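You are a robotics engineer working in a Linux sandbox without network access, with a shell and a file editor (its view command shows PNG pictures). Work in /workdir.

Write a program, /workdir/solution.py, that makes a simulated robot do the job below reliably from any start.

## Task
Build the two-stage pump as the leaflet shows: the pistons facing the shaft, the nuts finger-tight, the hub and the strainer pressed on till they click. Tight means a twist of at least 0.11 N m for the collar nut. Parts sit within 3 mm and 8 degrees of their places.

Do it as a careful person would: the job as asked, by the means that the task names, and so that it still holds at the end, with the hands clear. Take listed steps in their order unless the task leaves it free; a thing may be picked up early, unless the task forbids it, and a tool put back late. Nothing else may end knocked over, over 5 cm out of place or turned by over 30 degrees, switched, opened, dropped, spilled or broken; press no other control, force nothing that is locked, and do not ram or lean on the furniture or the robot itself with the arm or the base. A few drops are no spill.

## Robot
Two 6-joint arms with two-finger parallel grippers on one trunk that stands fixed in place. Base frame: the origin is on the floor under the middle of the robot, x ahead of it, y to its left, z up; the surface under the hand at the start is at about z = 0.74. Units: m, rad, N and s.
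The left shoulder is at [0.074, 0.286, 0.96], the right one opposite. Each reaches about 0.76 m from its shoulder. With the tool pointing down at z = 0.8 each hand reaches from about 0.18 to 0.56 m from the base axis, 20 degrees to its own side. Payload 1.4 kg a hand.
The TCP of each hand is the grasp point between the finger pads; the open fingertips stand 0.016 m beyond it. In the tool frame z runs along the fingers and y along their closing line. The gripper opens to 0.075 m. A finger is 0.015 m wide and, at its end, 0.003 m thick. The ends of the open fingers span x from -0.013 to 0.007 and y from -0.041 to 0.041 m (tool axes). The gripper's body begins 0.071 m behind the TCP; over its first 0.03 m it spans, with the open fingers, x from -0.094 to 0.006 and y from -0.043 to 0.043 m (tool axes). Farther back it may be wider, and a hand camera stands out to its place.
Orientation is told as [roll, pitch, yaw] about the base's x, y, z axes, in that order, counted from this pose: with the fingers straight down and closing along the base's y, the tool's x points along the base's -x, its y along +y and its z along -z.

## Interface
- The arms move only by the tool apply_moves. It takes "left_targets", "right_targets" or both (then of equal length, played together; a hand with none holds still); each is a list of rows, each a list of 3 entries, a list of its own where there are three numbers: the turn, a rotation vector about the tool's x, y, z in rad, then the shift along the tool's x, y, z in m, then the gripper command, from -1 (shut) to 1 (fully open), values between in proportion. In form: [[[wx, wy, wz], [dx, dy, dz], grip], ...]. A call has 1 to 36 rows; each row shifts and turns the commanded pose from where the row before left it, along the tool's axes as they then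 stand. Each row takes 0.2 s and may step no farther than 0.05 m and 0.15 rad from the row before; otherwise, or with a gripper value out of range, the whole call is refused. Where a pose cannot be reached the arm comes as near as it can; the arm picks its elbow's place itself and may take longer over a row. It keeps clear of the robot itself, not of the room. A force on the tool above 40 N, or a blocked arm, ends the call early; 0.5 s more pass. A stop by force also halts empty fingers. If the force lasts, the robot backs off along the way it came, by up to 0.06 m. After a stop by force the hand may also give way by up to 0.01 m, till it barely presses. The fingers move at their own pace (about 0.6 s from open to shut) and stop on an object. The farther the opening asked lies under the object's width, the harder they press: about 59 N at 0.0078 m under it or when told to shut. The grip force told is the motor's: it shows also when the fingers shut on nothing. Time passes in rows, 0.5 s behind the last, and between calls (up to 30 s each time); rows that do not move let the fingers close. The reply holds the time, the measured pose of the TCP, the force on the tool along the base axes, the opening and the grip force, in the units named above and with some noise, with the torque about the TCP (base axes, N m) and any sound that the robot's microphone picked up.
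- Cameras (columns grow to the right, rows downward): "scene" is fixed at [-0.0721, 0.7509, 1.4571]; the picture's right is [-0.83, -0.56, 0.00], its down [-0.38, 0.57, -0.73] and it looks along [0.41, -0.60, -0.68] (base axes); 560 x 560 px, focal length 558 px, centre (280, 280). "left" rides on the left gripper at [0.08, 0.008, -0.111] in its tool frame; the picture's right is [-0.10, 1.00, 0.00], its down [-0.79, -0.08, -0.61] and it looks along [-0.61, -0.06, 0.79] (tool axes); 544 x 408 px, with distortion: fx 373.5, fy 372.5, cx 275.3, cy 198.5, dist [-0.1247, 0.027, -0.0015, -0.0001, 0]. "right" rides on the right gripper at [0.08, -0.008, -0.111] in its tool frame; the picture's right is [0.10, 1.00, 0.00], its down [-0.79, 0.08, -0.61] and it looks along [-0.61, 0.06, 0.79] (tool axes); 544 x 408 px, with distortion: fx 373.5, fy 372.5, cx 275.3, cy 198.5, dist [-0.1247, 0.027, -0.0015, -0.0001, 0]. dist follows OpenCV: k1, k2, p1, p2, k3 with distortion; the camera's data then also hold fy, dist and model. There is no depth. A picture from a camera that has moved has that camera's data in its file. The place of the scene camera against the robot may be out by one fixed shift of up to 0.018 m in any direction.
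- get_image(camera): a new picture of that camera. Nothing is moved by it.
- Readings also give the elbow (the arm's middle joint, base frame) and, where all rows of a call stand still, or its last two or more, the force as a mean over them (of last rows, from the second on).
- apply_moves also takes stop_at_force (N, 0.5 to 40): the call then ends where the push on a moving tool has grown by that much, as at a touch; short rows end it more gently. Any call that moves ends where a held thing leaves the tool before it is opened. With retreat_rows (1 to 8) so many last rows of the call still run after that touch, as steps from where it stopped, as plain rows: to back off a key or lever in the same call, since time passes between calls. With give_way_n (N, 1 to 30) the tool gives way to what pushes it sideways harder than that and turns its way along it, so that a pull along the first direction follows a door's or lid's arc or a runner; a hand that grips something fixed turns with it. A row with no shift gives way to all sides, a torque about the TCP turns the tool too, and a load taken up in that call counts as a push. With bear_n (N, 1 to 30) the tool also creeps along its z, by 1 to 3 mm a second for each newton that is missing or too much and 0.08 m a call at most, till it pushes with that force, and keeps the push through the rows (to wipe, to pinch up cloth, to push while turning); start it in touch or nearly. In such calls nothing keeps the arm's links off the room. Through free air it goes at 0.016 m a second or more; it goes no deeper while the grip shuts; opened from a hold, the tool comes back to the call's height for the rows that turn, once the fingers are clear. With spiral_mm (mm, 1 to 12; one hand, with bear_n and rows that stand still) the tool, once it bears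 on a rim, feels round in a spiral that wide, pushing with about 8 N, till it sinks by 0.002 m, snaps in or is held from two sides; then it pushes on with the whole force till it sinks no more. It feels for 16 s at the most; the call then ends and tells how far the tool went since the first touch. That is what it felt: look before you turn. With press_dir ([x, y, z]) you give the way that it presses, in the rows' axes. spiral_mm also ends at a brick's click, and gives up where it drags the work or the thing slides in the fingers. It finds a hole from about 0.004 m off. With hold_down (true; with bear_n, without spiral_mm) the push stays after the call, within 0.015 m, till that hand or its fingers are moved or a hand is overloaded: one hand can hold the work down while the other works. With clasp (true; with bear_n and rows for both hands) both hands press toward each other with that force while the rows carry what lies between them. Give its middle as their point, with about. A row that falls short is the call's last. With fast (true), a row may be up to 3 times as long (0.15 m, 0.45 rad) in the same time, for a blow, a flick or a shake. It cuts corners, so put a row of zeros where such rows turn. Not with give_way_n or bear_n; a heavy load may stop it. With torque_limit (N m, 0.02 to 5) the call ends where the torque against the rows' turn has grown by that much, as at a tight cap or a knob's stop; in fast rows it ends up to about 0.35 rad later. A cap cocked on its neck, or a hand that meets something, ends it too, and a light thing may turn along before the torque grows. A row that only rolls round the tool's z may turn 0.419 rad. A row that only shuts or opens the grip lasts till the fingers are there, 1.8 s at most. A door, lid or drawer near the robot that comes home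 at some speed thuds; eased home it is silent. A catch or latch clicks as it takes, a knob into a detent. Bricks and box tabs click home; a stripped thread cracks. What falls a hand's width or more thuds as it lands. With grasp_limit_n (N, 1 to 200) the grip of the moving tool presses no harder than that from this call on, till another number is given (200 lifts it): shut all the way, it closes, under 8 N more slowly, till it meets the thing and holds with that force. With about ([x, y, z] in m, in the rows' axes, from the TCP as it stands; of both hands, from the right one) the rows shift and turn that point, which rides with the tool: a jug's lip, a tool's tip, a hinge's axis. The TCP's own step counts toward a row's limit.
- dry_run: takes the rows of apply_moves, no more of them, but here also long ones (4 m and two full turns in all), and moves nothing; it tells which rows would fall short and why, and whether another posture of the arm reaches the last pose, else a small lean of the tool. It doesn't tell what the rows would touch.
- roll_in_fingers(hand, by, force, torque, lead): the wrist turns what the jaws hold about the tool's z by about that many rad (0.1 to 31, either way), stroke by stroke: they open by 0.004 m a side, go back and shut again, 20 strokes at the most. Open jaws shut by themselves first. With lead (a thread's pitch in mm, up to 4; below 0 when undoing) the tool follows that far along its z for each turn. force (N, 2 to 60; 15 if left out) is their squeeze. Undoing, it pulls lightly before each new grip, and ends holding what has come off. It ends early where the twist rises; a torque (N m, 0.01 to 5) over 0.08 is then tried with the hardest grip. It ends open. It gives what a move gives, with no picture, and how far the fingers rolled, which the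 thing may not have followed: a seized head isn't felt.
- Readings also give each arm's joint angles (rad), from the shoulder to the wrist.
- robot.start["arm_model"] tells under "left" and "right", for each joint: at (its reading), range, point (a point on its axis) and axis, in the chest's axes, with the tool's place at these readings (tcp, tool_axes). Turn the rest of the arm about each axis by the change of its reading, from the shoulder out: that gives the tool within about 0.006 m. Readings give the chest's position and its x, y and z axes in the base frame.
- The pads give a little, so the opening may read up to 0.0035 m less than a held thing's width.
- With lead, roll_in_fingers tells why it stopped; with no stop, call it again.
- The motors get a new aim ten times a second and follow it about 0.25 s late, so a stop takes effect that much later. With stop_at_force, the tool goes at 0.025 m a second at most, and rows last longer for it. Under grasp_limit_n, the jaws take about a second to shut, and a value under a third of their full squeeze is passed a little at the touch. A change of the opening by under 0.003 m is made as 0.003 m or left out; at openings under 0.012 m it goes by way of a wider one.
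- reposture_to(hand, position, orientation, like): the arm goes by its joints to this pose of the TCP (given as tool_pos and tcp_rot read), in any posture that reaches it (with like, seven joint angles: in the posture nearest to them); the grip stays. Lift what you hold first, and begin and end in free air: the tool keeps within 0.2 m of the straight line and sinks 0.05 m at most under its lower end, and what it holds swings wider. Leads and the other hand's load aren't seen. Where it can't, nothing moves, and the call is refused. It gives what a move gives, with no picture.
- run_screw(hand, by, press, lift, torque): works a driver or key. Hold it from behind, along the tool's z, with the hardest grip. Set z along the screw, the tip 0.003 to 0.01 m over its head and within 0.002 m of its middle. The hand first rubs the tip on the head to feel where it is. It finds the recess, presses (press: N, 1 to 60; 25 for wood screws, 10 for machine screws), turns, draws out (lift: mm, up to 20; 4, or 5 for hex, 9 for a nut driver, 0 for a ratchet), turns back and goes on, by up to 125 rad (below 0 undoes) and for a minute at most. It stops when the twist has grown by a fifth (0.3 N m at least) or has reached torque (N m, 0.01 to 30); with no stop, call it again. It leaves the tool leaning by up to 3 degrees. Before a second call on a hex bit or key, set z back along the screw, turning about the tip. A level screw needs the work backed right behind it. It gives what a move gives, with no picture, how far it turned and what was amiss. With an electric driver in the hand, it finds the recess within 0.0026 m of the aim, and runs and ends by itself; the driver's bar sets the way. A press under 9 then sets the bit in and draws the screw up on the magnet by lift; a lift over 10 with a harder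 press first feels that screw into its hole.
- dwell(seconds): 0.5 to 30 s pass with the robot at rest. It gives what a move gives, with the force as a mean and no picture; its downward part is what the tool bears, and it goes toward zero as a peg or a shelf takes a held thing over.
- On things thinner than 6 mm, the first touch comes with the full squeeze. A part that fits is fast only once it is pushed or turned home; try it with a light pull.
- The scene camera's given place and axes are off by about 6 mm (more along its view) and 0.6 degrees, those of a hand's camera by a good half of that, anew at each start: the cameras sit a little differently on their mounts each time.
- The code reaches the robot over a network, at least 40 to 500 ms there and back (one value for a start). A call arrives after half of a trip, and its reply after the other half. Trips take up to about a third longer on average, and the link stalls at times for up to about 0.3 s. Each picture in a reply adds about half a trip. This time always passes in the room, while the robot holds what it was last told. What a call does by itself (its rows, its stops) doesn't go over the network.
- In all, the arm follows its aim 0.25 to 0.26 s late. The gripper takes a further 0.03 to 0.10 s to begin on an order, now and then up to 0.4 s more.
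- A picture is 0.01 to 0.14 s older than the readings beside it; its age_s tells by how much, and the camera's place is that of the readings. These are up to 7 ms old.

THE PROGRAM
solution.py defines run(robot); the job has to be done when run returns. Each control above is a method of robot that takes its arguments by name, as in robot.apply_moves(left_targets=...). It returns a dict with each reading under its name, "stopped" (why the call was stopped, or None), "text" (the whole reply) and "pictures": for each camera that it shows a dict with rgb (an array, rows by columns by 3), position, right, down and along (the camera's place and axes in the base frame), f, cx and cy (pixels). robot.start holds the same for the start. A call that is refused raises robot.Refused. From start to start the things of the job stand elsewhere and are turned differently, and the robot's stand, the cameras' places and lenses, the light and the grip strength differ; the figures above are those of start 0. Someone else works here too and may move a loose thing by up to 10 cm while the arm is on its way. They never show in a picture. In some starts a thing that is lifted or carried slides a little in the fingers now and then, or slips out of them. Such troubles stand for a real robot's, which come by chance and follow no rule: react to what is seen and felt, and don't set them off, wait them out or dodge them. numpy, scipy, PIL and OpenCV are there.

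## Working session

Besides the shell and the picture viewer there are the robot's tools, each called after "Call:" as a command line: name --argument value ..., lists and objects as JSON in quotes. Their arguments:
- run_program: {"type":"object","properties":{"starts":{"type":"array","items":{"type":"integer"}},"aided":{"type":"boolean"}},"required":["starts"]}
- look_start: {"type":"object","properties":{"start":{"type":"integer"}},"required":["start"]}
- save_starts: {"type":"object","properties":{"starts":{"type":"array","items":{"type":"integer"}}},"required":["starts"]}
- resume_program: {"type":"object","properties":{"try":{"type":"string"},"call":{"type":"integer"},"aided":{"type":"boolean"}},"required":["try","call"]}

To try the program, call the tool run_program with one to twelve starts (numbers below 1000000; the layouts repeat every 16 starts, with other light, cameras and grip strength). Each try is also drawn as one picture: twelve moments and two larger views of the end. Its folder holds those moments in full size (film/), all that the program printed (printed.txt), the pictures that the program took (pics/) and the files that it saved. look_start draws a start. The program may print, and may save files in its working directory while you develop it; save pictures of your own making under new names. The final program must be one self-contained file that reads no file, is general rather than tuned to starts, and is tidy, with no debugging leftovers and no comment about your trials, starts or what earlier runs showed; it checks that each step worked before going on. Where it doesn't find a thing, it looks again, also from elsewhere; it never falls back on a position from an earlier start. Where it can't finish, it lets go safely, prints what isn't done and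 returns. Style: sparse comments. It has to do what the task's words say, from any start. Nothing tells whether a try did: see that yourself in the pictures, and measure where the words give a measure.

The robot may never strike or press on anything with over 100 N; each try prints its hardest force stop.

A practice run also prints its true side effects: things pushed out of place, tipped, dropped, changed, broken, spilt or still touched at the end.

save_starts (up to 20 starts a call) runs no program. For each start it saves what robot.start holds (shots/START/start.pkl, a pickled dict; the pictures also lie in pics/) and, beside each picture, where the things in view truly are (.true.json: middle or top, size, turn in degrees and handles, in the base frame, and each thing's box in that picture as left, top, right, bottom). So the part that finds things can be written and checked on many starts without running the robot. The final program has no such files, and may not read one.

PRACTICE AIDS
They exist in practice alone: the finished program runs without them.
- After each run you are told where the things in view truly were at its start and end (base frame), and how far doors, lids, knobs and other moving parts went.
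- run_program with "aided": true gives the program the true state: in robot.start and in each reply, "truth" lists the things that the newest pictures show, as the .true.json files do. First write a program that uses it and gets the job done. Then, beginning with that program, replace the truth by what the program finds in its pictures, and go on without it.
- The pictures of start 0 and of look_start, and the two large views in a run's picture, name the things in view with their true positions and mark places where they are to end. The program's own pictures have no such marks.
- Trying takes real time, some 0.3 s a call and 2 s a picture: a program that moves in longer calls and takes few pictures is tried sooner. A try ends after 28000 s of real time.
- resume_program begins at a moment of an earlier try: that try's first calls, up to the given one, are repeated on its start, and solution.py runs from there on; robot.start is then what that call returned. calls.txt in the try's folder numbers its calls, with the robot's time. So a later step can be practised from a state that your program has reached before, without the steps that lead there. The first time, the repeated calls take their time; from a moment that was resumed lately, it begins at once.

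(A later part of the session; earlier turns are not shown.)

Call:
run_program --starts '[175,176,177,178,179,180,181,182,183,184,185,186]'

```text
start 175: the program ran to its end; ended at 1804 s after 850 calls; force stops 0; side effects: none; picture: runs/064_start175/film.png
truly, at the start (base frame, m): drive shaft middle [0.422, -0.229, 0.753], turned -22.0 degrees; idler gear middle [0.634, 0.028, 0.761], turned -23.0 degrees; port plate middle [0.331, 0.332, 0.749], turned 59.0 degrees; eccentric bearing middle [0.387, -0.48, 0.747], turned -78.0 degrees; piston element middle [0.391, -0.324, 0.753], turned 169.0 degrees; piston element middle [0.505, -0.296, 0.753], turned 113.0 degrees; piston element middle [0.44, -0.377, 0.753], turned 146.0 degrees; bearing carrier middle [0.498, 0.296, 0.749], turned 123.0 degrees; shaft bearing middle [0.587, -0.173, 0.745], turned 146.0 degrees; bronze spacer middle [0.612, -0.299, 0.745], turned -60.0 degrees; drive spider middle [0.337, -0.156, 0.745], turned 94.0 degrees; collar nut middle [0.285, -0.086, 0.748], turned 145.0 degrees; collar nut middle [0.303, -0.29, 0.748], turned -83.0 degrees; collar nut middle [0.548, -0.081, 0.748], turned -25.0 degrees; coupling hub middle [0.484, -0.209, 0.752], turned -34.0 degrees; suction strainer middle [0.388, 0.008, 0.776], turned 109.0 degrees
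truly, at the end (base frame, m): drive shaft middle [0.45, -0.05, 0.811], turned 125.0 degrees; idler gear middle [0.45, -0.08, 0.781], turned -70.0 degrees; port plate middle [0.45, -0.05, 0.793], turned -90.0 degrees; piston element middle [0.413, -0.071, 0.805], turned -150.0 degrees; piston element middle [0.486, -0.071, 0.805], turned -29.0 degrees; piston element middle [0.45, -0.008, 0.805], turned 90.0 degrees; bearing carrier middle [0.44, -0.056, 0.828], turned 31.0 degrees; shaft bearing middle [0.45, -0.05, 0.832], turned 153.0 degrees; bronze spacer middle [0.45, -0.05, 0.842], turned 56.0 degrees; drive spider middle [0.337, -0.156, 0.745], turned 95.0 degrees; collar nut middle [0.491, -0.074, 0.834], turned -2.0 degrees; collar nut middle [0.409, -0.074, 0.834], turned -124.0 degrees; collar nut middle [0.45, -0.003, 0.834], turned -121.0 degrees; coupling hub middle [0.484, -0.209, 0.752], turned -34.0 degrees; suction strainer middle [0.388, 0.008, 0.776], turned 109.0 degrees
Trying again: the right arm can't reach there.
Trying again: the right arm can't reach there.
Trying again: test drop.
Trying again: test drop.
Trying again: test drop.
The pump is built.

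start 176: the program ran to its end; ended at 1608 s after 828 calls; force stops 0; side effects: none; picture: runs/064_start176/film.png
truly, at the start (base frame, m): drive shaft middle [0.294, 0.129, 0.79], turned 65.0 degrees; idler gear middle [0.321, 0.374, 0.761], turned 130.0 degrees; port plate middle [0.28, 0.492, 0.749], turned -88.0 degrees; eccentric bearing middle [0.313, -0.054, 0.747], turned 33.0 degrees; piston element middle [0.382, 0.215, 0.753], turned 21.0 degrees; piston element middle [0.342, -0.166, 0.753], turned -36.0 degrees; piston element middle [0.601, -0.124, 0.753], turned 172.0 degrees; bearing carrier middle [0.457, 0.439, 0.749], turned 111.0 degrees; shaft bearing middle [0.471, -0.149, 0.745], turned -145.0 degrees; bronze spacer middle [0.408, -0.377, 0.745], turned 14.0 degrees; drive spider middle [0.625, 0.061, 0.745], turned 163.0 degrees; collar nut middle [0.482, -0.05, 0.748], turned 54.0 degrees; collar nut middle [0.408, -0.242, 0.748], turned 174.0 degrees; collar nut middle [0.653, -0.078, 0.748], turned 11.0 degrees; coupling hub middle [0.276, 0.036, 0.752], turned 98.0 degrees; suction strainer middle [0.254, 0.24, 0.766], turned -84.0 degrees
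truly, at the end (base frame, m): port plate middle [0.45, 0.101, 0.793], turned -90.0 degrees; piston element middle [0.45, 0.143, 0.805], turned 90.0 degrees; piston element middle [0.414, 0.079, 0.805], turned -150.0 degrees; bearing carrier middle [0.439, 0.094, 0.828], turned 30.0 degrees; shaft bearing middle [0.45, 0.1, 0.832], turned 0.0 degrees; drive spider middle [0.625, 0.061, 0.745], turned 163.0 degrees; collar nut middle [0.491, 0.076, 0.834], turned -76.0 degrees; collar nut middle [0.409, 0.076, 0.834], turned 103.0 degrees; collar nut middle [0.45, 0.147, 0.834], turned -48.0 degrees; coupling hub middle [0.45, 0.1, 0.861], turned 6.0 degrees; suction strainer middle [0.254, 0.24, 0.766], turned -84.0 degrees; gear board middle [0.44, 0.29, 0.75], turned -90.0 degrees
Trying again: test drop.
Trying again: test drop.
Trying again: test drop.
Trying again: the fingers meet something by the coupling hub.
The pump is built.

start 177: the program ran to its end; ended at 2378 s after 888 calls; force stops 1, the hardest at 46 N; side effects: none; picture: runs/064_start177/film.png
truly, at the start (base frame, m): drive shaft middle [0.481, 0.058, 0.8], turned 165.0 degrees; idler gear middle [0.359, 0.12, 0.771], turned -23.0 degrees; port plate middle [0.251, 0.393, 0.749], turned 65.0 degrees; eccentric bearing middle [0.513, -0.123, 0.747], turned -61.0 degrees; piston element middle [0.211, 0.192, 0.753], turned 47.0 degrees; piston element middle [0.436, -0.154, 0.753], turned 28.0 degrees; piston element middle [0.397, -0.313, 0.753], turned -128.0 degrees; bearing carrier middle [0.48, 0.397, 0.749], turned 33.0 degrees; shaft bearing middle [0.238, -0.216, 0.745], turned -124.0 degrees; bronze spacer middle [0.341, -0.243, 0.745], turned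 -125.0 degrees; drive spider middle [0.532, -0.228, 0.745], turned -144.0 degrees; collar nut middle [0.466, -0.296, 0.748], turned -27.0 degrees; collar nut middle [0.258, 0.124, 0.748], turned -143.0 degrees; collar nut middle [0.387, -0.091, 0.748], turned 0.0 degrees; coupling hub middle [0.546, 0.01, 0.752], turned 136.0 degrees; suction strainer middle [0.559, 0.173, 0.766], turned -85.0 degrees
truly, at the end (base frame, m): drive shaft middle [0.4, 0.05, 0.811], turned 174.0 degrees; port plate middle [0.4, 0.05, 0.793], turned -90.0 degrees; piston element middle [0.401, 0.092, 0.805], turned 90.0 degrees; piston element middle [0.437, 0.029, 0.805], turned -30.0 degrees; bearing carrier middle [0.39, 0.045, 0.828], turned 30.0 degrees; shaft bearing middle [0.4, 0.05, 0.832], turned -141.0 degrees; bronze spacer middle [0.341, -0.243, 0.745], turned -125.0 degrees; drive spider middle [0.532, -0.228, 0.745], turned -144.0 degrees; collar nut middle [0.359, 0.026, 0.834], turned -109.0 degrees; collar nut middle [0.4, 0.097, 0.834], turned 116.0 degrees; collar nut middle [0.441, 0.026, 0.834], turned -113.0 degrees; coupling hub middle [0.546, 0.01, 0.752], turned 136.0 degrees; suction strainer middle [0.559, 0.173, 0.766], turned -85.0 degrees; gear board middle [0.39, 0.24, 0.75], turned -90.0 degrees
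Trying again: the bearing carrier has slipped out.
Trying again: test drop.
Trying again: the fingers meet something by the collar nut.
Trying again: the collar nut has slipped out.
Trying again: test drop.
Trying again: no way is found to take the shaft bearing.
Trying again: no way is found to take the shaft bearing.
Trying again: no way is found to take the shaft bearing.
Trying again: index 210 is out of bounds for axis 2 with size 190.
Trying again: index 243 is out of bounds for axis 2 with size 190.
Trying again: index 243 is out of bounds for axis 2 with size 190.
Trying again: the left arm can't reach there.
Trying again: the fingers meet something by the shaft bearing.
Trying again: the fingers miss the shaft bearing.
Trying again: the shaft bearing isn't where it was.
Trying again: no way is found to take the shaft bearing.
Trying again: no way is found to take the shaft bearing.
Trying again: no way is found to take the shaft bearing.
Stopped: no way is found to take the shaft bearing. Not done: shaft bearing, bronze spacer, coupling hub, suction strainer, drive spider.

start 178: the program ran to its end; ended at 788 s after 353 calls; force stops 0; side effects: none; picture: runs/064_start178/film.png
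truly, at the start (base frame, m): drive shaft middle [0.605, 0.165, 0.79], turned 75.0 degrees; idler gear middle [0.276, -0.01, 0.761], turned 53.0 degrees; port plate middle [0.354, 0.367, 0.749], turned -74.0 degrees; eccentric bearing middle [0.384, -0.078, 0.747], turned 81.0 degrees; piston element middle [0.28, 0.193, 0.753], turned -62.0 degrees; piston element middle [0.418, -0.39, 0.753], turned -43.0 degrees; piston element middle [0.353, -0.173, 0.753], turned -76.0 degrees; bearing carrier middle [0.567, 0.422, 0.749], turned 84.0 degrees; shaft bearing middle [0.579, -0.057, 0.745], turned -5.0 degrees; bronze spacer middle [0.492, -0.139, 0.745], turned 177.0 degrees; drive spider middle [0.505, -0.227, 0.745], turned -55.0 degrees; collar nut middle [0.468, -0.343, 0.748], turned 170.0 degrees; collar nut middle [0.251, -0.275, 0.748], turned -115.0 degrees; collar nut middle [0.346, -0.021, 0.748], turned 88.0 degrees; coupling hub middle [0.353, -0.269, 0.752], turned -20.0 degrees; suction strainer middle [0.245, 0.302, 0.766], turned -105.0 degrees
truly, at the end (base frame, m): drive shaft middle [0.45, 0.05, 0.811], turned 51.0 degrees; idler gear middle [0.45, 0.02, 0.781], turned 110.0 degrees; port plate middle [0.451, 0.05, 0.793], turned -90.0 degrees; eccentric bearing middle [0.384, -0.078, 0.747], turned 81.0 degrees; piston element middle [0.418, -0.39, 0.753], turned -43.0 degrees; piston element middle [0.353, -0.173, 0.753], turned -76.0 degrees; bearing carrier middle [0.567, 0.422, 0.749], turned 84.0 degrees; shaft bearing middle [0.579, -0.057, 0.745], turned -5.0 degrees; bronze spacer middle [0.492, -0.139, 0.745], turned 177.0 degrees; drive spider middle [0.505, -0.227, 0.745], turned -55.0 degrees; collar nut middle [0.468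, -0.343, 0.748], turned 170.0 degrees; collar nut middle [0.251, -0.275, 0.748], turned -115.0 degrees; collar nut middle [0.346, -0.021, 0.748], turned 88.0 degrees; coupling hub middle [0.353, -0.269, 0.752], turned -20.0 degrees; gear board middle [0.44, 0.24, 0.75], turned -90.0 degrees
Trying again: test drop.
Trying again: test drop.
Trying again: the port plate has slipped out.
Stopped: no port plate can be found. Not done: port plate, eccentric bearing, piston element, piston element, piston element, bearing carrier, collar nut, collar nut, collar nut, shaft bearing, bronze spacer, coupling hub, suction strainer, drive spider.

start 179: the program ran to its end; ended at 1992 s after 861 calls; force stops 0; side effects: none; picture: runs/064_start179/film.png
truly, at the start (base frame, m): drive shaft middle [0.639, 0.323, 0.79], turned 78.0 degrees; idler gear middle [0.186, -0.061, 0.761], turned -23.0 degrees; port plate middle [0.373, 0.344, 0.749], turned -51.0 degrees; eccentric bearing middle [0.382, -0.162, 0.747], turned 130.0 degrees; piston element middle [0.37, -0.463, 0.753], turned -179.0 degrees; piston element middle [0.305, -0.138, 0.753], turned 104.0 degrees; piston element middle [0.2, 0.045, 0.753], turned 90.0 degrees; bearing carrier middle [0.22, 0.134, 0.749], turned 0.0 degrees; shaft bearing middle [0.374, 0.117, 0.745], turned -73.0 degrees; bronze spacer middle [0.46, -0.268, 0.745], turned -102.0 degrees; drive spider middle [0.465, -0.364, 0.745], turned 89.0 degrees; collar nut middle [0.288, -0.217, 0.748], turned -60.0 degrees; collar nut middle [0.572, -0.147, 0.748], turned 90.0 degrees; collar nut middle [0.231, -0.129, 0.748], turned -88.0 degrees; coupling hub middle [0.522, -0.062, 0.752], turned 102.0 degrees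; suction strainer middle [0.636, 0.2, 0.766], turned 101.0 degrees
truly, at the end (base frame, m): drive shaft middle [0.4, 0.0, 0.811], turned 23.0 degrees; port plate middle [0.4, 0.0, 0.793], turned -90.0 degrees; piston element middle [0.436, -0.021, 0.805], turned -31.0 degrees; piston element middle [0.4, 0.042, 0.805], turned 90.0 degrees; piston element middle [0.363, -0.021, 0.805], turned -150.0 degrees; bearing carrier middle [0.4, 0.012, 0.828], turned -90.0 degrees; shaft bearing middle [0.401, 0.0, 0.832], turned -28.0 degrees; bronze spacer middle [0.46, -0.268, 0.745], turned -102.0 degrees; drive spider middle [0.465, -0.364, 0.745], turned 89.0 degrees; collar nut middle [0.441, -0.024, 0.834], turned 116.0 degrees; collar nut middle [0.4, 0.047, 0.834], turned 26.0 degrees; collar nut middle [0.359, -0.024, 0.834], turned -139.0 degrees; coupling hub middle [0.527, -0.065, 0.752], turned 102.0 degrees; suction strainer middle [0.636, 0.2, 0.766], turned 101.0 degrees; gear board middle [0.39, 0.19, 0.75], turned -90.0 degrees
Trying again: the left arm can't reach there.
Trying again: the right arm can't reach there.
Trying again: the left arm can't reach there.
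Trying again: test drop.
Trying again: test drop.
Trying again: test drop.
Trying again: the left arm can't reach there.
Trying again: the fingers miss the shaft bearing.
Trying again: the fingers meet something by the shaft bearing.
Trying again: no way is found to take the shaft bearing.
Trying again: the fingers miss the shaft bearing.
Trying again: no way is found to take the shaft bearing.
Trying again: no way is found to take the shaft bearing.
Trying again: no way is found to take the shaft bearing.
Trying again: no way is found to take the shaft bearing.
Trying again: no way is found to take the shaft bearing.
Trying again: no way is found to take the shaft bearing.
Trying again: no way is found to take the shaft bearing.
Trying again: no way is found to take the shaft bearing.
Stopped: no way is found to take the shaft bearing. Not done: shaft bearing, bronze spacer, coupling hub, suction strainer, drive spider.

start 180: the program ran to its end; ended at 1297 s after 689 calls; force stops 0; side effects: tp spacer on the floor; picture: runs/064_start180/film.png
truly, at the start (base frame, m): drive shaft middle [0.263, 0.17, 0.79], turned -129.0 degrees; idler gear middle [0.542, 0.162, 0.761], turned -150.0 degrees; port plate middle [0.313, 0.368, 0.749], turned -11.0 degrees; eccentric bearing middle [0.6, 0.171, 0.747], turned 160.0 degrees; piston element middle [0.276, 0.097, 0.753], turned -139.0 degrees; piston element middle [0.469, -0.377, 0.753], turned -71.0 degrees; piston element middle [0.307, -0.133, 0.753], turned 56.0 degrees; bearing carrier middle [0.642, 0.323, 0.749], turned -14.0 degrees; shaft bearing middle [0.301, -0.006, 0.745], turned 162.0 degrees; bronze spacer middle [0.407, -0.068, 0.745], turned -94.0 degrees; drive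 spider middle [0.611, -0.329, 0.745], turned 125.0 degrees; collar nut middle [0.236, -0.232, 0.748], turned -69.0 degrees; collar nut middle [0.366, -0.264, 0.748], turned 158.0 degrees; collar nut middle [0.315, -0.195, 0.748], turned 119.0 degrees; coupling hub middle [0.493, -0.143, 0.752], turned -124.0 degrees; suction strainer middle [0.528, 0.004, 0.776], turned 23.0 degrees
truly, at the end (base frame, m): drive shaft middle [0.45, 0.05, 0.811], turned -127.0 degrees; idler gear middle [0.45, 0.019, 0.781], turned 144.0 degrees; port plate middle [0.45, 0.049, 0.793], turned -90.0 degrees; piston element middle [0.487, 0.028, 0.805], turned -30.0 degrees; piston element middle [0.45, 0.092, 0.805], turned 90.0 degrees; piston element middle [0.414, 0.028, 0.805], turned -149.0 degrees; bearing carrier middle [0.451, 0.061, 0.828], turned -90.0 degrees; shaft bearing middle [0.45, 0.05, 0.832], turned -180.0 degrees; drive spider middle [0.611, -0.329, 0.745], turned 125.0 degrees; collar nut middle [0.45, 0.097, 0.834], turned 179.0 degrees; collar nut middle [0.409, 0.026, 0.834], turned 72.0 degrees; collar nut middle [0.491, 0.026, 0.834], turned 69.0 degrees; coupling hub middle [0.493, -0.143, 0.752], turned -124.0 degrees; suction strainer middle [0.528, 0.004, 0.776], turned 23.0 degrees; gear board middle [0.44, 0.24, 0.75], turned -90.0 degrees
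Trying again: the right arm can't reach there.
Trying again: test drop.
Stopped: no bronze spacer can be found. Not done: bronze spacer, coupling hub, suction strainer, drive spider.

start 181: the program ran to its end; ended at 3885 s after 1424 calls; force stops 0; side effects: none; picture: runs/064_start181/film.png
truly, at the start (base frame, m): drive shaft middle [0.211, -0.064, 0.79], turned 111.0 degrees; idler gear middle [0.327, 0.089, 0.771], turned 32.0 degrees; port plate middle [0.264, 0.407, 0.749], turned 130.0 degrees; eccentric bearing middle [0.523, -0.124, 0.747], turned 135.0 degrees; piston element middle [0.225, 0.005, 0.753], turned -84.0 degrees; piston element middle [0.287, -0.311, 0.753], turned -3.0 degrees; bearing carrier middle [0.536, 0.422, 0.749], turned 102.0 degrees; shaft bearing middle [0.557, -0.3, 0.745], turned -5.0 degrees; bronze spacer middle [0.524, -0.245, 0.745], turned 22.0 degrees; drive spider middle [0.52, 0.092, 0.745], turned 134.0 degrees; collar nut middle [0.232, 0.093, 0.748], turned 111.0 degrees; collar nut middle [0.311, -0.208, 0.748], turned 109.0 degrees; coupling hub middle [0.247, -0.156, 0.752], turned 109.0 degrees; suction strainer middle [0.461, 0.274, 0.766], turned 13.0 degrees; gear board middle [0.39, 0.19, 0.75], turned -90.0 degrees
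truly, at the end (base frame, m): drive shaft middle [0.4, 0.0, 0.811], turned -109.0 degrees; port plate middle [0.4, 0.0, 0.793], turned -89.0 degrees; piston element middle [0.4, 0.042, 0.805], turned 89.0 degrees; piston element middle [0.364, -0.021, 0.805], turned -150.0 degrees; bearing carrier middle [0.389, -0.005, 0.828], turned 30.0 degrees; shaft bearing middle [0.4, 0.0, 0.832], turned 33.0 degrees; bronze spacer middle [0.4, 0.0, 0.842], turned 99.0 degrees; drive spider middle [0.52, 0.092, 0.745], turned 134.0 degrees; collar nut middle [0.359, -0.024, 0.834], turned -48.0 degrees; collar nut middle [0.441, -0.024, 0.834], turned 10.0 degrees; collar nut middle [0.4, 0.047, 0.834], turned -65.0 degrees; coupling hub middle [0.247, -0.156, 0.752], turned 109.0 degrees; gear board middle [0.39, 0.19, 0.75], turned -90.0 degrees
Trying again: the left arm can't reach there.
Trying again: the right arm can't reach there.
Trying again: test drop.
Trying again: the eccentric bearing can't be taken.
Trying again: the right arm can't reach there.
Trying again: the piston element has slipped out.
Trying again: the piston element has slipped out.
Trying again: test drop.
Trying again: the bearing carrier isn't where it was.
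Trying again: the fingers miss the bearing carrier.
Trying again: the bearing carrier isn't where it was.
Trying again: the fingers miss the bearing carrier.
Trying again: the bearing carrier isn't where it was.
Trying again: the collar nut has slipped out.
Trying again: test drop.
Stopped: no bronze spacer can be found. Not done: bronze spacer, coupling hub, suction strainer, drive spider.

start 182: the program ran to its end; ended at 676 s after 275 calls; force stops 0; side effects: none; picture: runs/064_start182/film.png
truly, at the start (base frame, m): drive shaft middle [0.445, -0.104, 0.79], turned -171.0 degrees; idler gear middle [0.351, 0.124, 0.761], turned 144.0 degrees; port plate middle [0.407, 0.436, 0.749], turned -66.0 degrees; eccentric bearing middle [0.381, -0.136, 0.747], turned -120.0 degrees; piston element middle [0.522, -0.378, 0.753], turned 106.0 degrees; piston element middle [0.392, -0.341, 0.753], turned -8.0 degrees; piston element middle [0.336, 0.057, 0.753], turned 95.0 degrees; bearing carrier middle [0.63, 0.375, 0.749], turned 121.0 degrees; shaft bearing middle [0.331, -0.347, 0.745], turned 127.0 degrees; bronze spacer middle [0.399, -0.211, 0.745], turned 86.0 degrees; drive spider middle [0.618, -0.056, 0.745], turned -152.0 degrees; collar nut middle [0.335, -0.025, 0.748], turned 128.0 degrees; collar nut middle [0.537, -0.206, 0.748], turned 30.0 degrees; collar nut middle [0.554, -0.098, 0.748], turned 122.0 degrees; coupling hub middle [0.291, -0.203, 0.752], turned -48.0 degrees; suction strainer middle [0.453, 0.171, 0.758], turned 53.0 degrees
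truly, at the end (base frame, m): drive shaft middle [0.5, 0.05, 0.811], turned -139.0 degrees; port plate middle [0.499, 0.05, 0.793], turned -90.0 degrees; eccentric bearing middle [0.499, 0.049, 0.809], turned -86.0 degrees; piston element middle [0.522, -0.378, 0.753], turned 106.0 degrees; piston element middle [0.392, -0.341, 0.753], turned -8.0 degrees; bearing carrier middle [0.63, 0.375, 0.749], turned 121.0 degrees; shaft bearing middle [0.331, -0.347, 0.745], turned 127.0 degrees; drive spider middle [0.618, -0.056, 0.745], turned -152.0 degrees; collar nut middle [0.537, -0.206, 0.748], turned 30.0 degrees; collar nut middle [0.554, -0.098, 0.748], turned 122.0 degrees; coupling hub middle [0.291, -0.203, 0.752], turned -48.0 degrees
Trying again: test drop.
Trying again: no way is found to take the eccentric bearing.
Trying again: no way is found to take the eccentric bearing.
Trying again: no way is found to take the eccentric bearing.
Trying again: no way is found to take the eccentric bearing.
Trying again: no way is found to take the eccentric bearing.
Trying again: no way is found to take the eccentric bearing.
Trying again: no way is found to take the eccentric bearing.
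Trying again: no way is found to take the eccentric bearing.
Trying again: no way is found to take the eccentric bearing.
Trying again: no way is found to take the eccentric bearing.
Trying again: no way is found to take the eccentric bearing.
Trying again: no way is found to take the eccentric bearing.
Trying again: no way is found to take the eccentric bearing.
Stopped: no way is found to take the eccentric bearing. Not done: eccentric bearing, piston element, piston element, piston element, bearing carrier, collar nut, collar nut, collar nut, shaft bearing, bronze spacer, coupling hub, suction strainer, drive spider.

start 183: the program ran to its end; ended at 2528 s after 1055 calls; force stops 0; side effects: none; picture: runs/064_start183/film.png
truly, at the start (base frame, m): drive shaft middle [0.558, -0.115, 0.8], turned 29.0 degrees; idler gear middle [0.472, -0.144, 0.771], turned 94.0 degrees; port plate middle [0.375, 0.275, 0.749], turned -66.0 degrees; eccentric bearing middle [0.345, -0.112, 0.747], turned 72.0 degrees; piston element middle [0.409, -0.293, 0.753], turned -64.0 degrees; piston element middle [0.303, -0.329, 0.753], turned -156.0 degrees; piston element middle [0.274, -0.219, 0.753], turned -79.0 degrees; bearing carrier middle [0.593, 0.318, 0.749], turned -19.0 degrees; shaft bearing middle [0.622, -0.303, 0.745], turned -118.0 degrees; bronze spacer middle [0.443, -0.461, 0.745], turned 115.0 degrees; drive spider middle [0.636, 0.009, 0.745], turned -177.0 degrees; collar nut middle [0.572, -0.365, 0.748], turned -31.0 degrees; collar nut middle [0.432, -0.382, 0.748], turned -39.0 degrees; collar nut middle [0.644, -0.06, 0.748], turned -132.0 degrees; coupling hub middle [0.58, -0.415, 0.752], turned 87.0 degrees; suction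 strainer middle [0.312, 0.006, 0.766], turned -158.0 degrees
truly, at the end (base frame, m): drive shaft middle [0.5, -0.05, 0.811], turned 42.0 degrees; idler gear middle [0.5, -0.08, 0.781], turned 156.0 degrees; port plate middle [0.5, -0.05, 0.793], turned -90.0 degrees; piston element middle [0.536, -0.071, 0.805], turned -30.0 degrees; piston element middle [0.464, -0.071, 0.805], turned -150.0 degrees; piston element middle [0.501, -0.008, 0.805], turned 91.0 degrees; bearing carrier middle [0.501, -0.038, 0.828], turned -90.0 degrees; shaft bearing middle [0.5, -0.05, 0.832], turned -129.0 degrees; bronze spacer middle [0.5, -0.05, 0.842], turned 135.0 degrees; drive spider middle [0.636, 0.009, 0.745], turned -177.0 degrees; collar nut middle [0.541, -0.073, 0.834], turned -94.0 degrees; collar nut middle [0.459, -0.073, 0.834], turned -122.0 degrees; collar nut middle [0.5, -0.003, 0.834], turned -161.0 degrees; coupling hub middle [0.58, -0.415, 0.752], turned 87.0 degrees; suction strainer middle [0.312, 0.006, 0.766], turned -158.0 degrees
Trying again: test drop.
Trying again: test drop.
Trying again: the shaft bearing can't be taken.
Trying again: test drop.
Trying again: no way is found to take the bronze spacer.
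Trying again: no way is found to take the bronze spacer.
Trying again: no way is found to take the bronze spacer.
Trying again: no way is found to take the bronze spacer.
Trying again: no way is found to take the bronze spacer.
Trying again: no way is found to take the bronze spacer.
Trying again: no way is found to take the bronze spacer.
Trying again: no way is found to take the bronze spacer.
Trying again: no way is found to take the bronze spacer.
Trying again: no way is found to take the bronze spacer.
Trying again: no way is found to take the bronze spacer.
Trying again: no way is found to take the bronze spacer.
Trying again: no way is found to take the bronze spacer.
Stopped: no way is found to take the bronze spacer. Not done: bronze spacer, coupling hub, suction strainer, drive spider.

start 184: the program ran to its end; ended at 775 s after 324 calls; force stops 0; side effects: none; picture: runs/064_start184/film.png
truly, at the start (base frame, m): drive shaft middle [0.299, 0.342, 0.79], turned 82.0 degrees; idler gear middle [0.335, 0.005, 0.761], turned 126.0 degrees; port plate middle [0.371, 0.496, 0.749], turned 53.0 degrees; eccentric bearing middle [0.668, 0.086, 0.747], turned -82.0 degrees; piston element middle [0.319, 0.107, 0.753], turned 131.0 degrees; piston element middle [0.416, -0.014, 0.753], turned -86.0 degrees; piston element middle [0.295, -0.174, 0.753], turned 133.0 degrees; bearing carrier middle [0.668, 0.552, 0.749], turned 107.0 degrees; shaft bearing middle [0.572, -0.113, 0.745], turned 106.0 degrees; bronze spacer middle [0.572, -0.271, 0.745], turned 43.0 degrees; drive spider middle [0.594, -0.033, 0.745], turned 179.0 degrees; collar nut middle [0.445, -0.253, 0.748], turned 79.0 degrees; collar nut middle [0.528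, 0.0, 0.748], turned -89.0 degrees; collar nut middle [0.599, 0.076, 0.748], turned -170.0 degrees; coupling hub middle [0.437, -0.165, 0.752], turned -76.0 degrees; suction strainer middle [0.44, 0.084, 0.776], turned 109.0 degrees
truly, at the end (base frame, m): drive shaft middle [0.5, 0.15, 0.811], turned 35.0 degrees; idler gear middle [0.5, 0.12, 0.781], turned 126.0 degrees; port plate middle [0.5, 0.15, 0.793], turned -90.0 degrees; eccentric bearing middle [0.668, 0.086, 0.747], turned -82.0 degrees; piston element middle [0.319, 0.107, 0.753], turned 131.0 degrees; piston element middle [0.416, -0.014, 0.753], turned -86.0 degrees; bearing carrier middle [0.668, 0.552, 0.749], turned 107.0 degrees; shaft bearing middle [0.572, -0.113, 0.745], turned 106.0 degrees; bronze spacer middle [0.572, -0.271, 0.745], turned 43.0 degrees; drive spider middle [0.594, -0.033, 0.745], turned 179.0 degrees; collar nut middle [0.445, -0.253, 0.748], turned 79.0 degrees; collar nut middle [0.528, 0.0, 0.748], turned -89.0 degrees; coupling hub middle [0.437, -0.165, 0.752], turned -76.0 degrees; suction strainer middle [0.44, 0.084, 0.776], turned 109.0 degrees; gear board middle [0.49, 0.34, 0.75], turned -90.0 degrees
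Trying again: test drop.
Stopped: no port plate can be found. Not done: port plate, eccentric bearing, piston element, piston element, piston element, bearing carrier, collar nut, collar nut, collar nut, shaft bearing, bronze spacer, coupling hub, suction strainer, drive spider.

start 185: the program ran to its end; ended at 1902 s after 799 calls; force stops 0; side effects: none; picture: runs/064_start185/film.png
truly, at the start (base frame, m): drive shaft middle [0.286, 0.182, 0.79], turned -11.0 degrees; idler gear middle [0.602, 0.296, 0.761], turned -147.0 degrees; port plate middle [0.402, 0.43, 0.749], turned -90.0 degrees; eccentric bearing middle [0.599, 0.102, 0.747], turned -110.0 degrees; piston element middle [0.3, -0.098, 0.753], turned -163.0 degrees; piston element middle [0.343, 0.01, 0.753], turned 89.0 degrees; piston element middle [0.44, -0.245, 0.753], turned -5.0 degrees; bearing carrier middle [0.596, 0.44, 0.749], turned -106.0 degrees; shaft bearing middle [0.414, -0.097, 0.745], turned 59.0 degrees; bronze spacer middle [0.618, -0.206, 0.745], turned 3.0 degrees; drive spider middle [0.582, 0.183, 0.745], turned 168.0 degrees; collar nut middle [0.36, -0.105, 0.748], turned -159.0 degrees; collar nut middle [0.232, 0.105, 0.748], turned 12.0 degrees; collar nut middle [0.549, 0.01, 0.748], turned -17.0 degrees; coupling hub middle [0.37, -0.249, 0.752], turned 72.0 degrees; suction strainer middle [0.325, 0.158, 0.758], turned 120.0 degrees
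truly, at the end (base frame, m): drive shaft middle [0.45, 0.1, 0.811], turned -13.0 degrees; port plate middle [0.45, 0.099, 0.793], turned -90.0 degrees; piston element middle [0.487, 0.079, 0.805], turned -30.0 degrees; piston element middle [0.414, 0.079, 0.805], turned -150.0 degrees; piston element middle [0.45, 0.141, 0.805], turned 91.0 degrees; bearing carrier middle [0.45, 0.111, 0.828], turned -90.0 degrees; shaft bearing middle [0.45, 0.1, 0.832], turned 83.0 degrees; bronze spacer middle [0.618, -0.206, 0.745], turned 3.0 degrees; drive spider middle [0.582, 0.183, 0.745], turned 168.0 degrees; collar nut middle [0.491, 0.076, 0.834], turned 118.0 degrees; collar nut middle [0.409, 0.076, 0.834], turned -20.0 degrees; collar nut middle [0.45, 0.147, 0.834], turned -79.0 degrees; coupling hub middle [0.37, -0.249, 0.752], turned 72.0 degrees; suction strainer middle [0.353, -0.055, 0.766], turned 66.0 degrees; gear board middle [0.44, 0.29, 0.75], turned -90.0 degrees
Trying again: the piston element has slipped out.
Trying again: test drop.
Trying again: no way is found to take the shaft bearing.
Trying again: no way is found to take the shaft bearing.
Trying again: no way is found to take the shaft bearing.
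Trying again: no way is found to take the shaft bearing.
Trying again: no way is found to take the shaft bearing.
Trying again: no way is found to take the shaft bearing.
Trying again: no way is found to take the shaft bearing.
Trying again: no way is found to take the shaft bearing.
Trying again: no way is found to take the shaft bearing.
Trying again: no way is found to take the shaft bearing.
Trying again: no way is found to take the shaft bearing.
Trying again: no way is found to take the shaft bearing.
Trying again: no way is found to take the shaft bearing.
Stopped: no way is found to take the shaft bearing. Not done: shaft bearing, bronze spacer, coupling hub, suction strainer, drive spider.

start 186: the program ran to its end; ended at 1877 s after 807 calls; force stops 0; side effects: none; picture: runs/064_start186/film.png
truly, at the start (base frame, m): drive shaft middle [0.631, 0.097, 0.79], turned -40.0 degrees; idler gear middle [0.477, 0.145, 0.771], turned -172.0 degrees; port plate middle [0.364, 0.5, 0.749], turned -141.0 degrees; eccentric bearing middle [0.481, -0.111, 0.747], turned 178.0 degrees; piston element middle [0.431, -0.191, 0.753], turned 67.0 degrees; piston element middle [0.324, -0.004, 0.753], turned -73.0 degrees; piston element middle [0.315, -0.263, 0.753], turned 85.0 degrees; bearing carrier middle [0.342, 0.123, 0.749], turned -177.0 degrees; shaft bearing middle [0.308, -0.165, 0.745], turned -176.0 degrees; bronze spacer middle [0.538, -0.344, 0.745], turned 44.0 degrees; drive spider middle [0.571, -0.243, 0.745], turned 46.0 degrees; collar nut middle [0.645, -0.157, 0.748], turned 23.0 degrees; collar nut middle [0.637, -0.003, 0.748], turned -157.0 degrees; collar nut middle [0.525, -0.185, 0.748], turned 151.0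 degrees; coupling hub middle [0.607, -0.076, 0.752], turned -52.0 degrees; suction strainer middle [0.501, 0.442, 0.766], turned -132.0 degrees
truly, at the end (base frame, m): drive shaft middle [0.5, 0.05, 0.811], turned -48.0 degrees; idler gear middle [0.5, 0.02, 0.781], turned 174.0 degrees; port plate middle [0.501, 0.049, 0.793], turned -90.0 degrees; piston element middle [0.501, 0.092, 0.805], turned 90.0 degrees; piston element middle [0.536, 0.029, 0.805], turned -31.0 degrees; piston element middle [0.464, 0.029, 0.805], turned -150.0 degrees; bearing carrier middle [0.511, 0.044, 0.828], turned 150.0 degrees; shaft bearing middle [0.5, 0.05, 0.832], turned -141.0 degrees; bronze spacer middle [0.538, -0.344, 0.745], turned 44.0 degrees; drive spider middle [0.571, -0.243, 0.745], turned 46.0 degrees; collar nut middle [0.459, 0.026, 0.834], turned 4.0 degrees; collar nut middle [0.5, 0.097, 0.834], turned 116.0 degrees; collar nut middle [0.541, 0.026, 0.834], turned 71.0 degrees; coupling hub middle [0.607, -0.076, 0.752], turned -52.0 degrees; suction strainer middle [0.501, 0.442, 0.766], turned -132.0 degrees; gear board middle [0.489, 0.243, 0.75], turned -91.0 degrees
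Trying again: test drop.
Trying again: test drop.
Trying again: no way is found to take the shaft bearing.
Trying again: no way is found to take the shaft bearing.
Trying again: no way is found to take the shaft bearing.
Trying again: no way is found to take the shaft bearing.
Trying again: no way is found to take the shaft bearing.
Trying again: no way is found to take the shaft bearing.
Trying again: no way is found to take the shaft bearing.
Trying again: no way is found to take the shaft bearing.
Trying again: no way is found to take the shaft bearing.
Trying again: no way is found to take the shaft bearing.
Trying again: no way is found to take the shaft bearing.
Trying again: no way is found to take the shaft bearing.
Trying again: no way is found to take the shaft bearing.
Stopped: no way is found to take the shaft bearing. Not done: shaft bearing, bronze spacer, coupling hub, suction strainer, drive spider.
```

```bash
cd /workdir; for s in 175 176 177 178 179 180 181 182 183 184 185 186; do echo "== $s"; grep -E "DROP|perch|FALLEN|SEARCH|has slipped|lead" runs/064_start$s/log.txt | cut -c1-130 | awk '/perch/{ if (p==$1) next; p=$1 } /lead/{ if (++l>3) next } {print}' | head -14; done
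```

```text
== 175
 373 DROP bearing carrier a
 377 SEARCH bearing carrier [0.455 -0.057 0.917]
 382   lead bearing carrier 0.253 [0.536 -0.051 0.792]
 398   perch bearing carrier 1 [0.490 0.406 0.996] [-1.8 -1.1 96.4] 0.354
 619 SEARCH shaft bearing [0.587 -0.186 0.745]
 654 DROP shaft bearing o
 658 SEARCH shaft bearing [0.446 -0.056 0.916]
 660   lead shaft bearing 0.426 [0.449 -0.139 0.783]
 664 SEARCH shaft bearing [0.437 -0.131 0.785]
 666   lead shaft bearing 0.57 [0.442 -0.040 0.845]
 672 SEARCH shaft bearing [0.432 -0.133 0.784]
 682 SEARCH shaft bearing [0.430 -0.130 0.780]
 730 SEARCH shaft bearing [0.421 0.318 0.752]
 775 DROP bronze spacer a
== 176
  95 DROP idler gear b
 100 SEARCH idler gear [0.446 0.064 0.853]
 490 SEARCH collar nut [0.651 -0.087 0.748]
 492   lead collar nut 0.793 [0.662 -0.146 0.748]
 585 DROP shaft bearing a
 589 SEARCH shaft bearing [0.444 0.094 0.915]
 693 DROP coupling hub o
 698 SEARCH coupling hub [0.449 0.101 0.933]
 745 SEARCH coupling hub [0.364 -0.105 0.762]
 753   lead coupling hub 0.666 [0.398 -0.083 0.761]
 785 SEARCH coupling hub [0.400 -0.180 0.758]
== 177
 323 TROUBLE the bearing carrier has slipped out 
 324 SEARCH bearing carrier [0.498 0.256 0.800]
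 442 DROP collar nut a
 447 SEARCH collar nut [0.361 0.019 0.899]
 449   lead collar nut 0.34 [0.324 -0.015 0.760]
 460   lead collar nut 0.394 [0.329 -0.005 0.760]
 549 SEARCH collar nut [0.420 -0.257 0.751]
 562 TROUBLE the collar nut has slipped out 
 563 SEARCH collar nut [0.471 -0.047 0.850]
 566   lead collar nut 0.714 [0.476 -0.103 0.748]
 571 SEARCH collar nut [0.477 -0.100 0.748]
 637 DROP shaft bearing a
 642 SEARCH shaft bearing [0.400 0.046 0.922]
 649 SEARCH shaft bearing [0.388 -0.030 0.782]
== 178
 135 DROP drive shaft b
 140 SEARCH drive shaft [0.465 0.063 0.883]
 182 SEARCH port plate [0.360 0.375 0.749]
 195 DROP port plate a
 200 SEARCH port plate [0.461 0.063 0.927]
 224 TROUBLE the port plate has slipped out 
 225 SEARCH port plate [0.462 0.063 0.894]
== 179
 259 DROP piston element o
 263 SEARCH piston element [0.451 -0.012 0.910]
 266   lead piston element 0.698 [0.539 -0.019 0.752]
 402 SEARCH piston element [0.406 -0.181 0.758]
 445 DROP bearing carrier a
 450 SEARCH bearing carrier [0.407 0.005 0.927]
 459   lead bearing carrier 0.612 [0.632 0.045 0.779]
 466   lead bearing carrier 0.333 [0.411 -0.013 0.855]
 475   perch bearing carrier 1 [0.640 0.471 0.998] [3.0 -0.1 91.6] 11
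 691 DROP shaft bearing o
 696 SEARCH shaft bearing [0.414 0.006 0.929]
 717 SEARCH shaft bearing [0.421 -0.070 0.782]
 720 SEARCH shaft bearing [0.657 0.143 0.757]
 739 SEARCH shaft bearing [0.668 -0.044 0.757]
== 180
 546 DROP bronze spacer o
 551 SEARCH bronze spacer [0.442 0.055 0.925]
== 181
 208 DROP eccentric bearing o
 213 SEARCH eccentric bearing [0.388 -0.006 0.927]
 218   lead eccentric bearing 0.766 [0.379 0.079 0.787]
 223 SEARCH eccentric bearing [0.379 0.079 0.787]
 226   lead eccentric bearing 0.473 [0.289 0.175 0.780]
 231 SEARCH eccentric bearing [0.287 0.168 0.777]
 242   lead eccentric bearing 0.676 [0.367 0.080 0.782]
 247 SEARCH eccentric bearing [0.370 0.080 0.785]
 259 SEARCH eccentric bearing [0.370 0.079 0.784]
 271 SEARCH eccentric bearing [0.371 0.079 0.783]
 293 SEARCH eccentric bearing [0.294 0.169 0.780]
 314 SEARCH eccentric bearing [0.372 0.080 0.784]
 328 SEARCH eccentric bearing [0.369 0.080 0.785]
 336 SEARCH eccentric bearing [0.370 0.080 0.785]
== 182
 196 DROP eccentric bearing b
 201 SEARCH eccentric bearing [0.508 0.045 0.876]
 203   lead eccentric bearing 0.261 [0.256 0.218 0.760]
 207   lead eccentric bearing 0.405 [0.490 0.118 0.782]
 211 SEARCH eccentric bearing [0.491 0.123 0.782]
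 214 SEARCH eccentric bearing [0.720 0.228 0.761]
== 183
 529 DROP collar nut b
 533 SEARCH collar nut [0.504 -0.002 0.887]
 540   lead collar nut 0.535 [0.514 -0.000 0.832]
 628 DROP shaft bearing o
 633 SEARCH shaft bearing [0.503 -0.040 0.925]
 636   lead shaft bearing 0.635 [0.517 -0.119 0.807]
 644   lead shaft bearing 0.761 [0.500 -0.040 0.854]
 654 SEARCH shaft bearing [0.502 -0.122 0.785]
 657 SEARCH shaft bearing [0.494 -0.045 0.858]
 689 SEARCH shaft bearing [0.488 -0.120 0.780]
 697 SEARCH shaft bearing [0.511 -0.033 0.840]
 703 SEARCH shaft bearing [0.494 -0.036 0.858]
 716 SEARCH shaft bearing [0.502 -0.122 0.783]
 728 SEARCH shaft bearing [0.591 0.013 0.766]
== 184
 185 DROP port plate a
 190 SEARCH port plate [0.511 0.160 0.924]
== 185
 323 TROUBLE the piston element has slipped out 
 324 SEARCH piston element [0.409 -0.174 0.784]
 624 DROP shaft bearing b
 629 SEARCH shaft bearing [0.446 0.093 0.909]
 633   lead shaft bearing 0.353 [0.335 0.286 0.772]
 640   lead shaft bearing 0.518 [0.450 0.012 0.783]
 643   lead shaft bearing 0.385 [0.676 0.022 0.760]
== 186
 378 DROP piston element a
 383 SEARCH piston element [0.495 0.087 0.902]
 385   lead piston element 0.385 [0.464 0.191 0.761]
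 693 DROP shaft bearing b
 698 SEARCH shaft bearing [0.494 0.046 0.908]
 701   lead shaft bearing 0.534 [0.711 0.012 0.758]
 703   lead shaft bearing 0.544 [0.489 -0.035 0.784]
 708 SEARCH shaft bearing [0.491 -0.030 0.784]
```

```bash
cd /workdir; cat dev/dl.py | head -40; for s in 177 182 183 185 186; do echo "== $s"; awk '/DROP (shaft bearing|eccentric|bronze)/{f=1} f' runs/064_start$s/log.txt | grep -v "  pump\|views" | head -7 | cut -c1-150; done; grep -B2 -A12 "Traceback" runs/064_start177/log.txt | head -30 | cut -c1-160
```

```text
import pickle, glob, numpy as np, cv2
from PIL import Image
np.set_printoptions(precision=4,suppress=True,linewidth=200)
def load(n,s=None):
    d=glob.glob(f'/workdir/runs/{n:03d}_start'+('*' if s is None else str(s)))[0]
    L=pickle.load(open(d+'/log.pkl','rb')); P=[]; last=None
    for name,kw,r in L:
        if 'left_tool_pos' in r: last=r
        if name=='get_image':
            c=kw['camera']; p=dict(r['pictures'][c]); p.update(cam=c,tag=r.get('tag'),truth=r.get('truth'),read=last); P.append(p)
    return L,P
def mont(ims,n,f,scale=1):
    ims=list(ims)
    H=max(i.shape[0] for i in ims);W=max(i.shape[1] for i in ims)
    ims=[np.pad(i if i.ndim==3 else np.dstack([i]*3),((0,H-i.shape[0]),(0,W-i.shape[1]),(0,0))) for i in ims]
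    while len(ims)%n: ims.append(np.zeros_like(ims[0]))
    a=np.vstack([np.hstack(ims[i:i+n]) for i in range(0,len(ims),n)])
    if scale!=1: a=cv2.resize(a,None,fx=scale,fy=scale,interpolation=cv2.INTER_CUBIC if scale>1 else cv2.INTER_AREA)
    Image.fromarray(a.astype(np.uint8)).save(f)
def proj(p,X):
    X=np.atleast_2d(X)-p['position']
    x=X@p['right']/(X@p['along']); y=X@p['down']/(X@p['along'])
    if 'dist' in p:
        k1,k2,p1,p2,k3=p['dist']; r2=x*x+y*y; f=1+k1*r2+k2*r2*r2
        x,y=x*f+2*p1*x*y+p2*(r2+2*x*x), y*f+p1*(r2+2*y*y)+2*p2*x*y
    return np.c_[x*p['f']+p['cx'],y*p.get('fy',p['f'])+p['cy']]
def crop(im,c,r,s):
    M=np.array([[-s,0,s*(c[0]+r)],[0,-s,s*(c[1]+r)]],float)
    return cv2.warpAffine(im,M,(int(2*r*s),int(2*r*s)),flags=cv2.INTER_CUBIC)
== 177
 637 DROP shaft bearing a
 641 TROUBLE test drop 
 642 SEARCH shaft bearing [0.400 0.046 0.922]
 644   lead shaft bearing 0.379 [0.392 -0.034 0.781]
 646 shaft bearing left 18.4 False tool [9.9 -0.1] [0.388 -0.030 0.782] 35
 649   seen bronze spacer [0.000 0.000 0.000 0.000 0.000 0.000]
 649   part 0.0535 0.0357 151 [-1.1 2.4 -0.3 22.7 -2.0 0.4]
== 182
 196 DROP eccentric bearing b
 200 TROUBLE test drop 
 201 SEARCH eccentric bearing [0.508 0.045 0.876]
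 203   lead eccentric bearing 0.261 [0.256 0.218 0.760]
 207   lead eccentric bearing 0.405 [0.490 0.118 0.782]
 209 eccentric bearing left 20.1 False tool [4.0 2.1] [0.491 0.123 0.782] 40
 211   seen gear board eccentric bearing suction strainer [0.000 0.000 0.000 0.000 0.000 0.000]
== 183
 628 DROP shaft bearing o
 632 TROUBLE test drop 
 633 SEARCH shaft bearing [0.503 -0.040 0.925]
 636   lead shaft bearing 0.635 [0.517 -0.119 0.807]
 644   lead shaft bearing 0.761 [0.500 -0.040 0.854]
 651 shaft bearing right 20.2 False tool [4.0 1.9] [0.502 -0.122 0.785] 35
 654   seen  [0.000 0.000 0.000 0.000 0.000 0.000]
== 185
 624 DROP shaft bearing b
 628 TROUBLE test drop 
 629 SEARCH shaft bearing [0.446 0.093 0.909]
 633   lead shaft bearing 0.353 [0.335 0.286 0.772]
 640   lead shaft bearing 0.518 [0.450 0.012 0.783]
 643   lead shaft bearing 0.385 [0.676 0.022 0.760]
 671 TROUBLE no way is found to take the shaft bearing 
== 186
 693 DROP shaft bearing b
 697 TROUBLE test drop 
 698 SEARCH shaft bearing [0.494 0.046 0.908]
 701   lead shaft bearing 0.534 [0.711 0.012 0.758]
 703   lead shaft bearing 0.544 [0.489 -0.035 0.784]
 705 shaft bearing left 19.8 False tool [9.8 -11.0] [0.491 -0.030 0.784] 35
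 708   seen coupling hub drive spider [0.000 0.000 0.000 0.000 0.000 0.000]
 763 TROUBLE no way is found to take the shaft bearing 
 763 shaft bearing left 14.2 False tool [40.8 7.9] [0.665 0.154 0.758] 35
 765 TROUBLE index 210 is out of bounds for axis 2 with size 190 Traceback (most recent call last):
  File "solution.py", line 2872, in persist
    return action(*arguments)
  File "solution.py", line 2992, in step
    self.placed = self.install(kind)
                  ~~~~~~~~~~~~^^^^^^
  File "solution.py", line 2982, in install
    part, arm, goal = self.bring_home(seat)
                      ~~~~~~~~~~~~~~~^^^^^^
  File "solution.py", line 2958, in bring_home
    plan = handler.fetch(seat)
  File "solution.py", line 2568, in fetch
    watched = None if there or self.approach(plan) else (arm, part)
--

 765 shaft bearing left 14.2 False tool [40.8 7.9] [0.665 0.154 0.758] 35
 767 TROUBLE index 243 is out of bounds for axis 2 with size 190 Traceback (most recent call last):
  File "solution.py", line 2872, in persist
    return action(*arguments)
  File "solution.py", line 2992, in step
    self.placed = self.install(kind)
                  ~~~~~~~~~~~~^^^^^^
  File "solution.py", line 2982, in install
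    part, arm, goal = self.bring_home(seat)
                      ~~~~~~~~~~~~~~~^^^^^^
  File "solution.py", line 2958, in bring_home
    plan = handler.fetch(seat)
  File "solution.py", line 2568, in fetch
```

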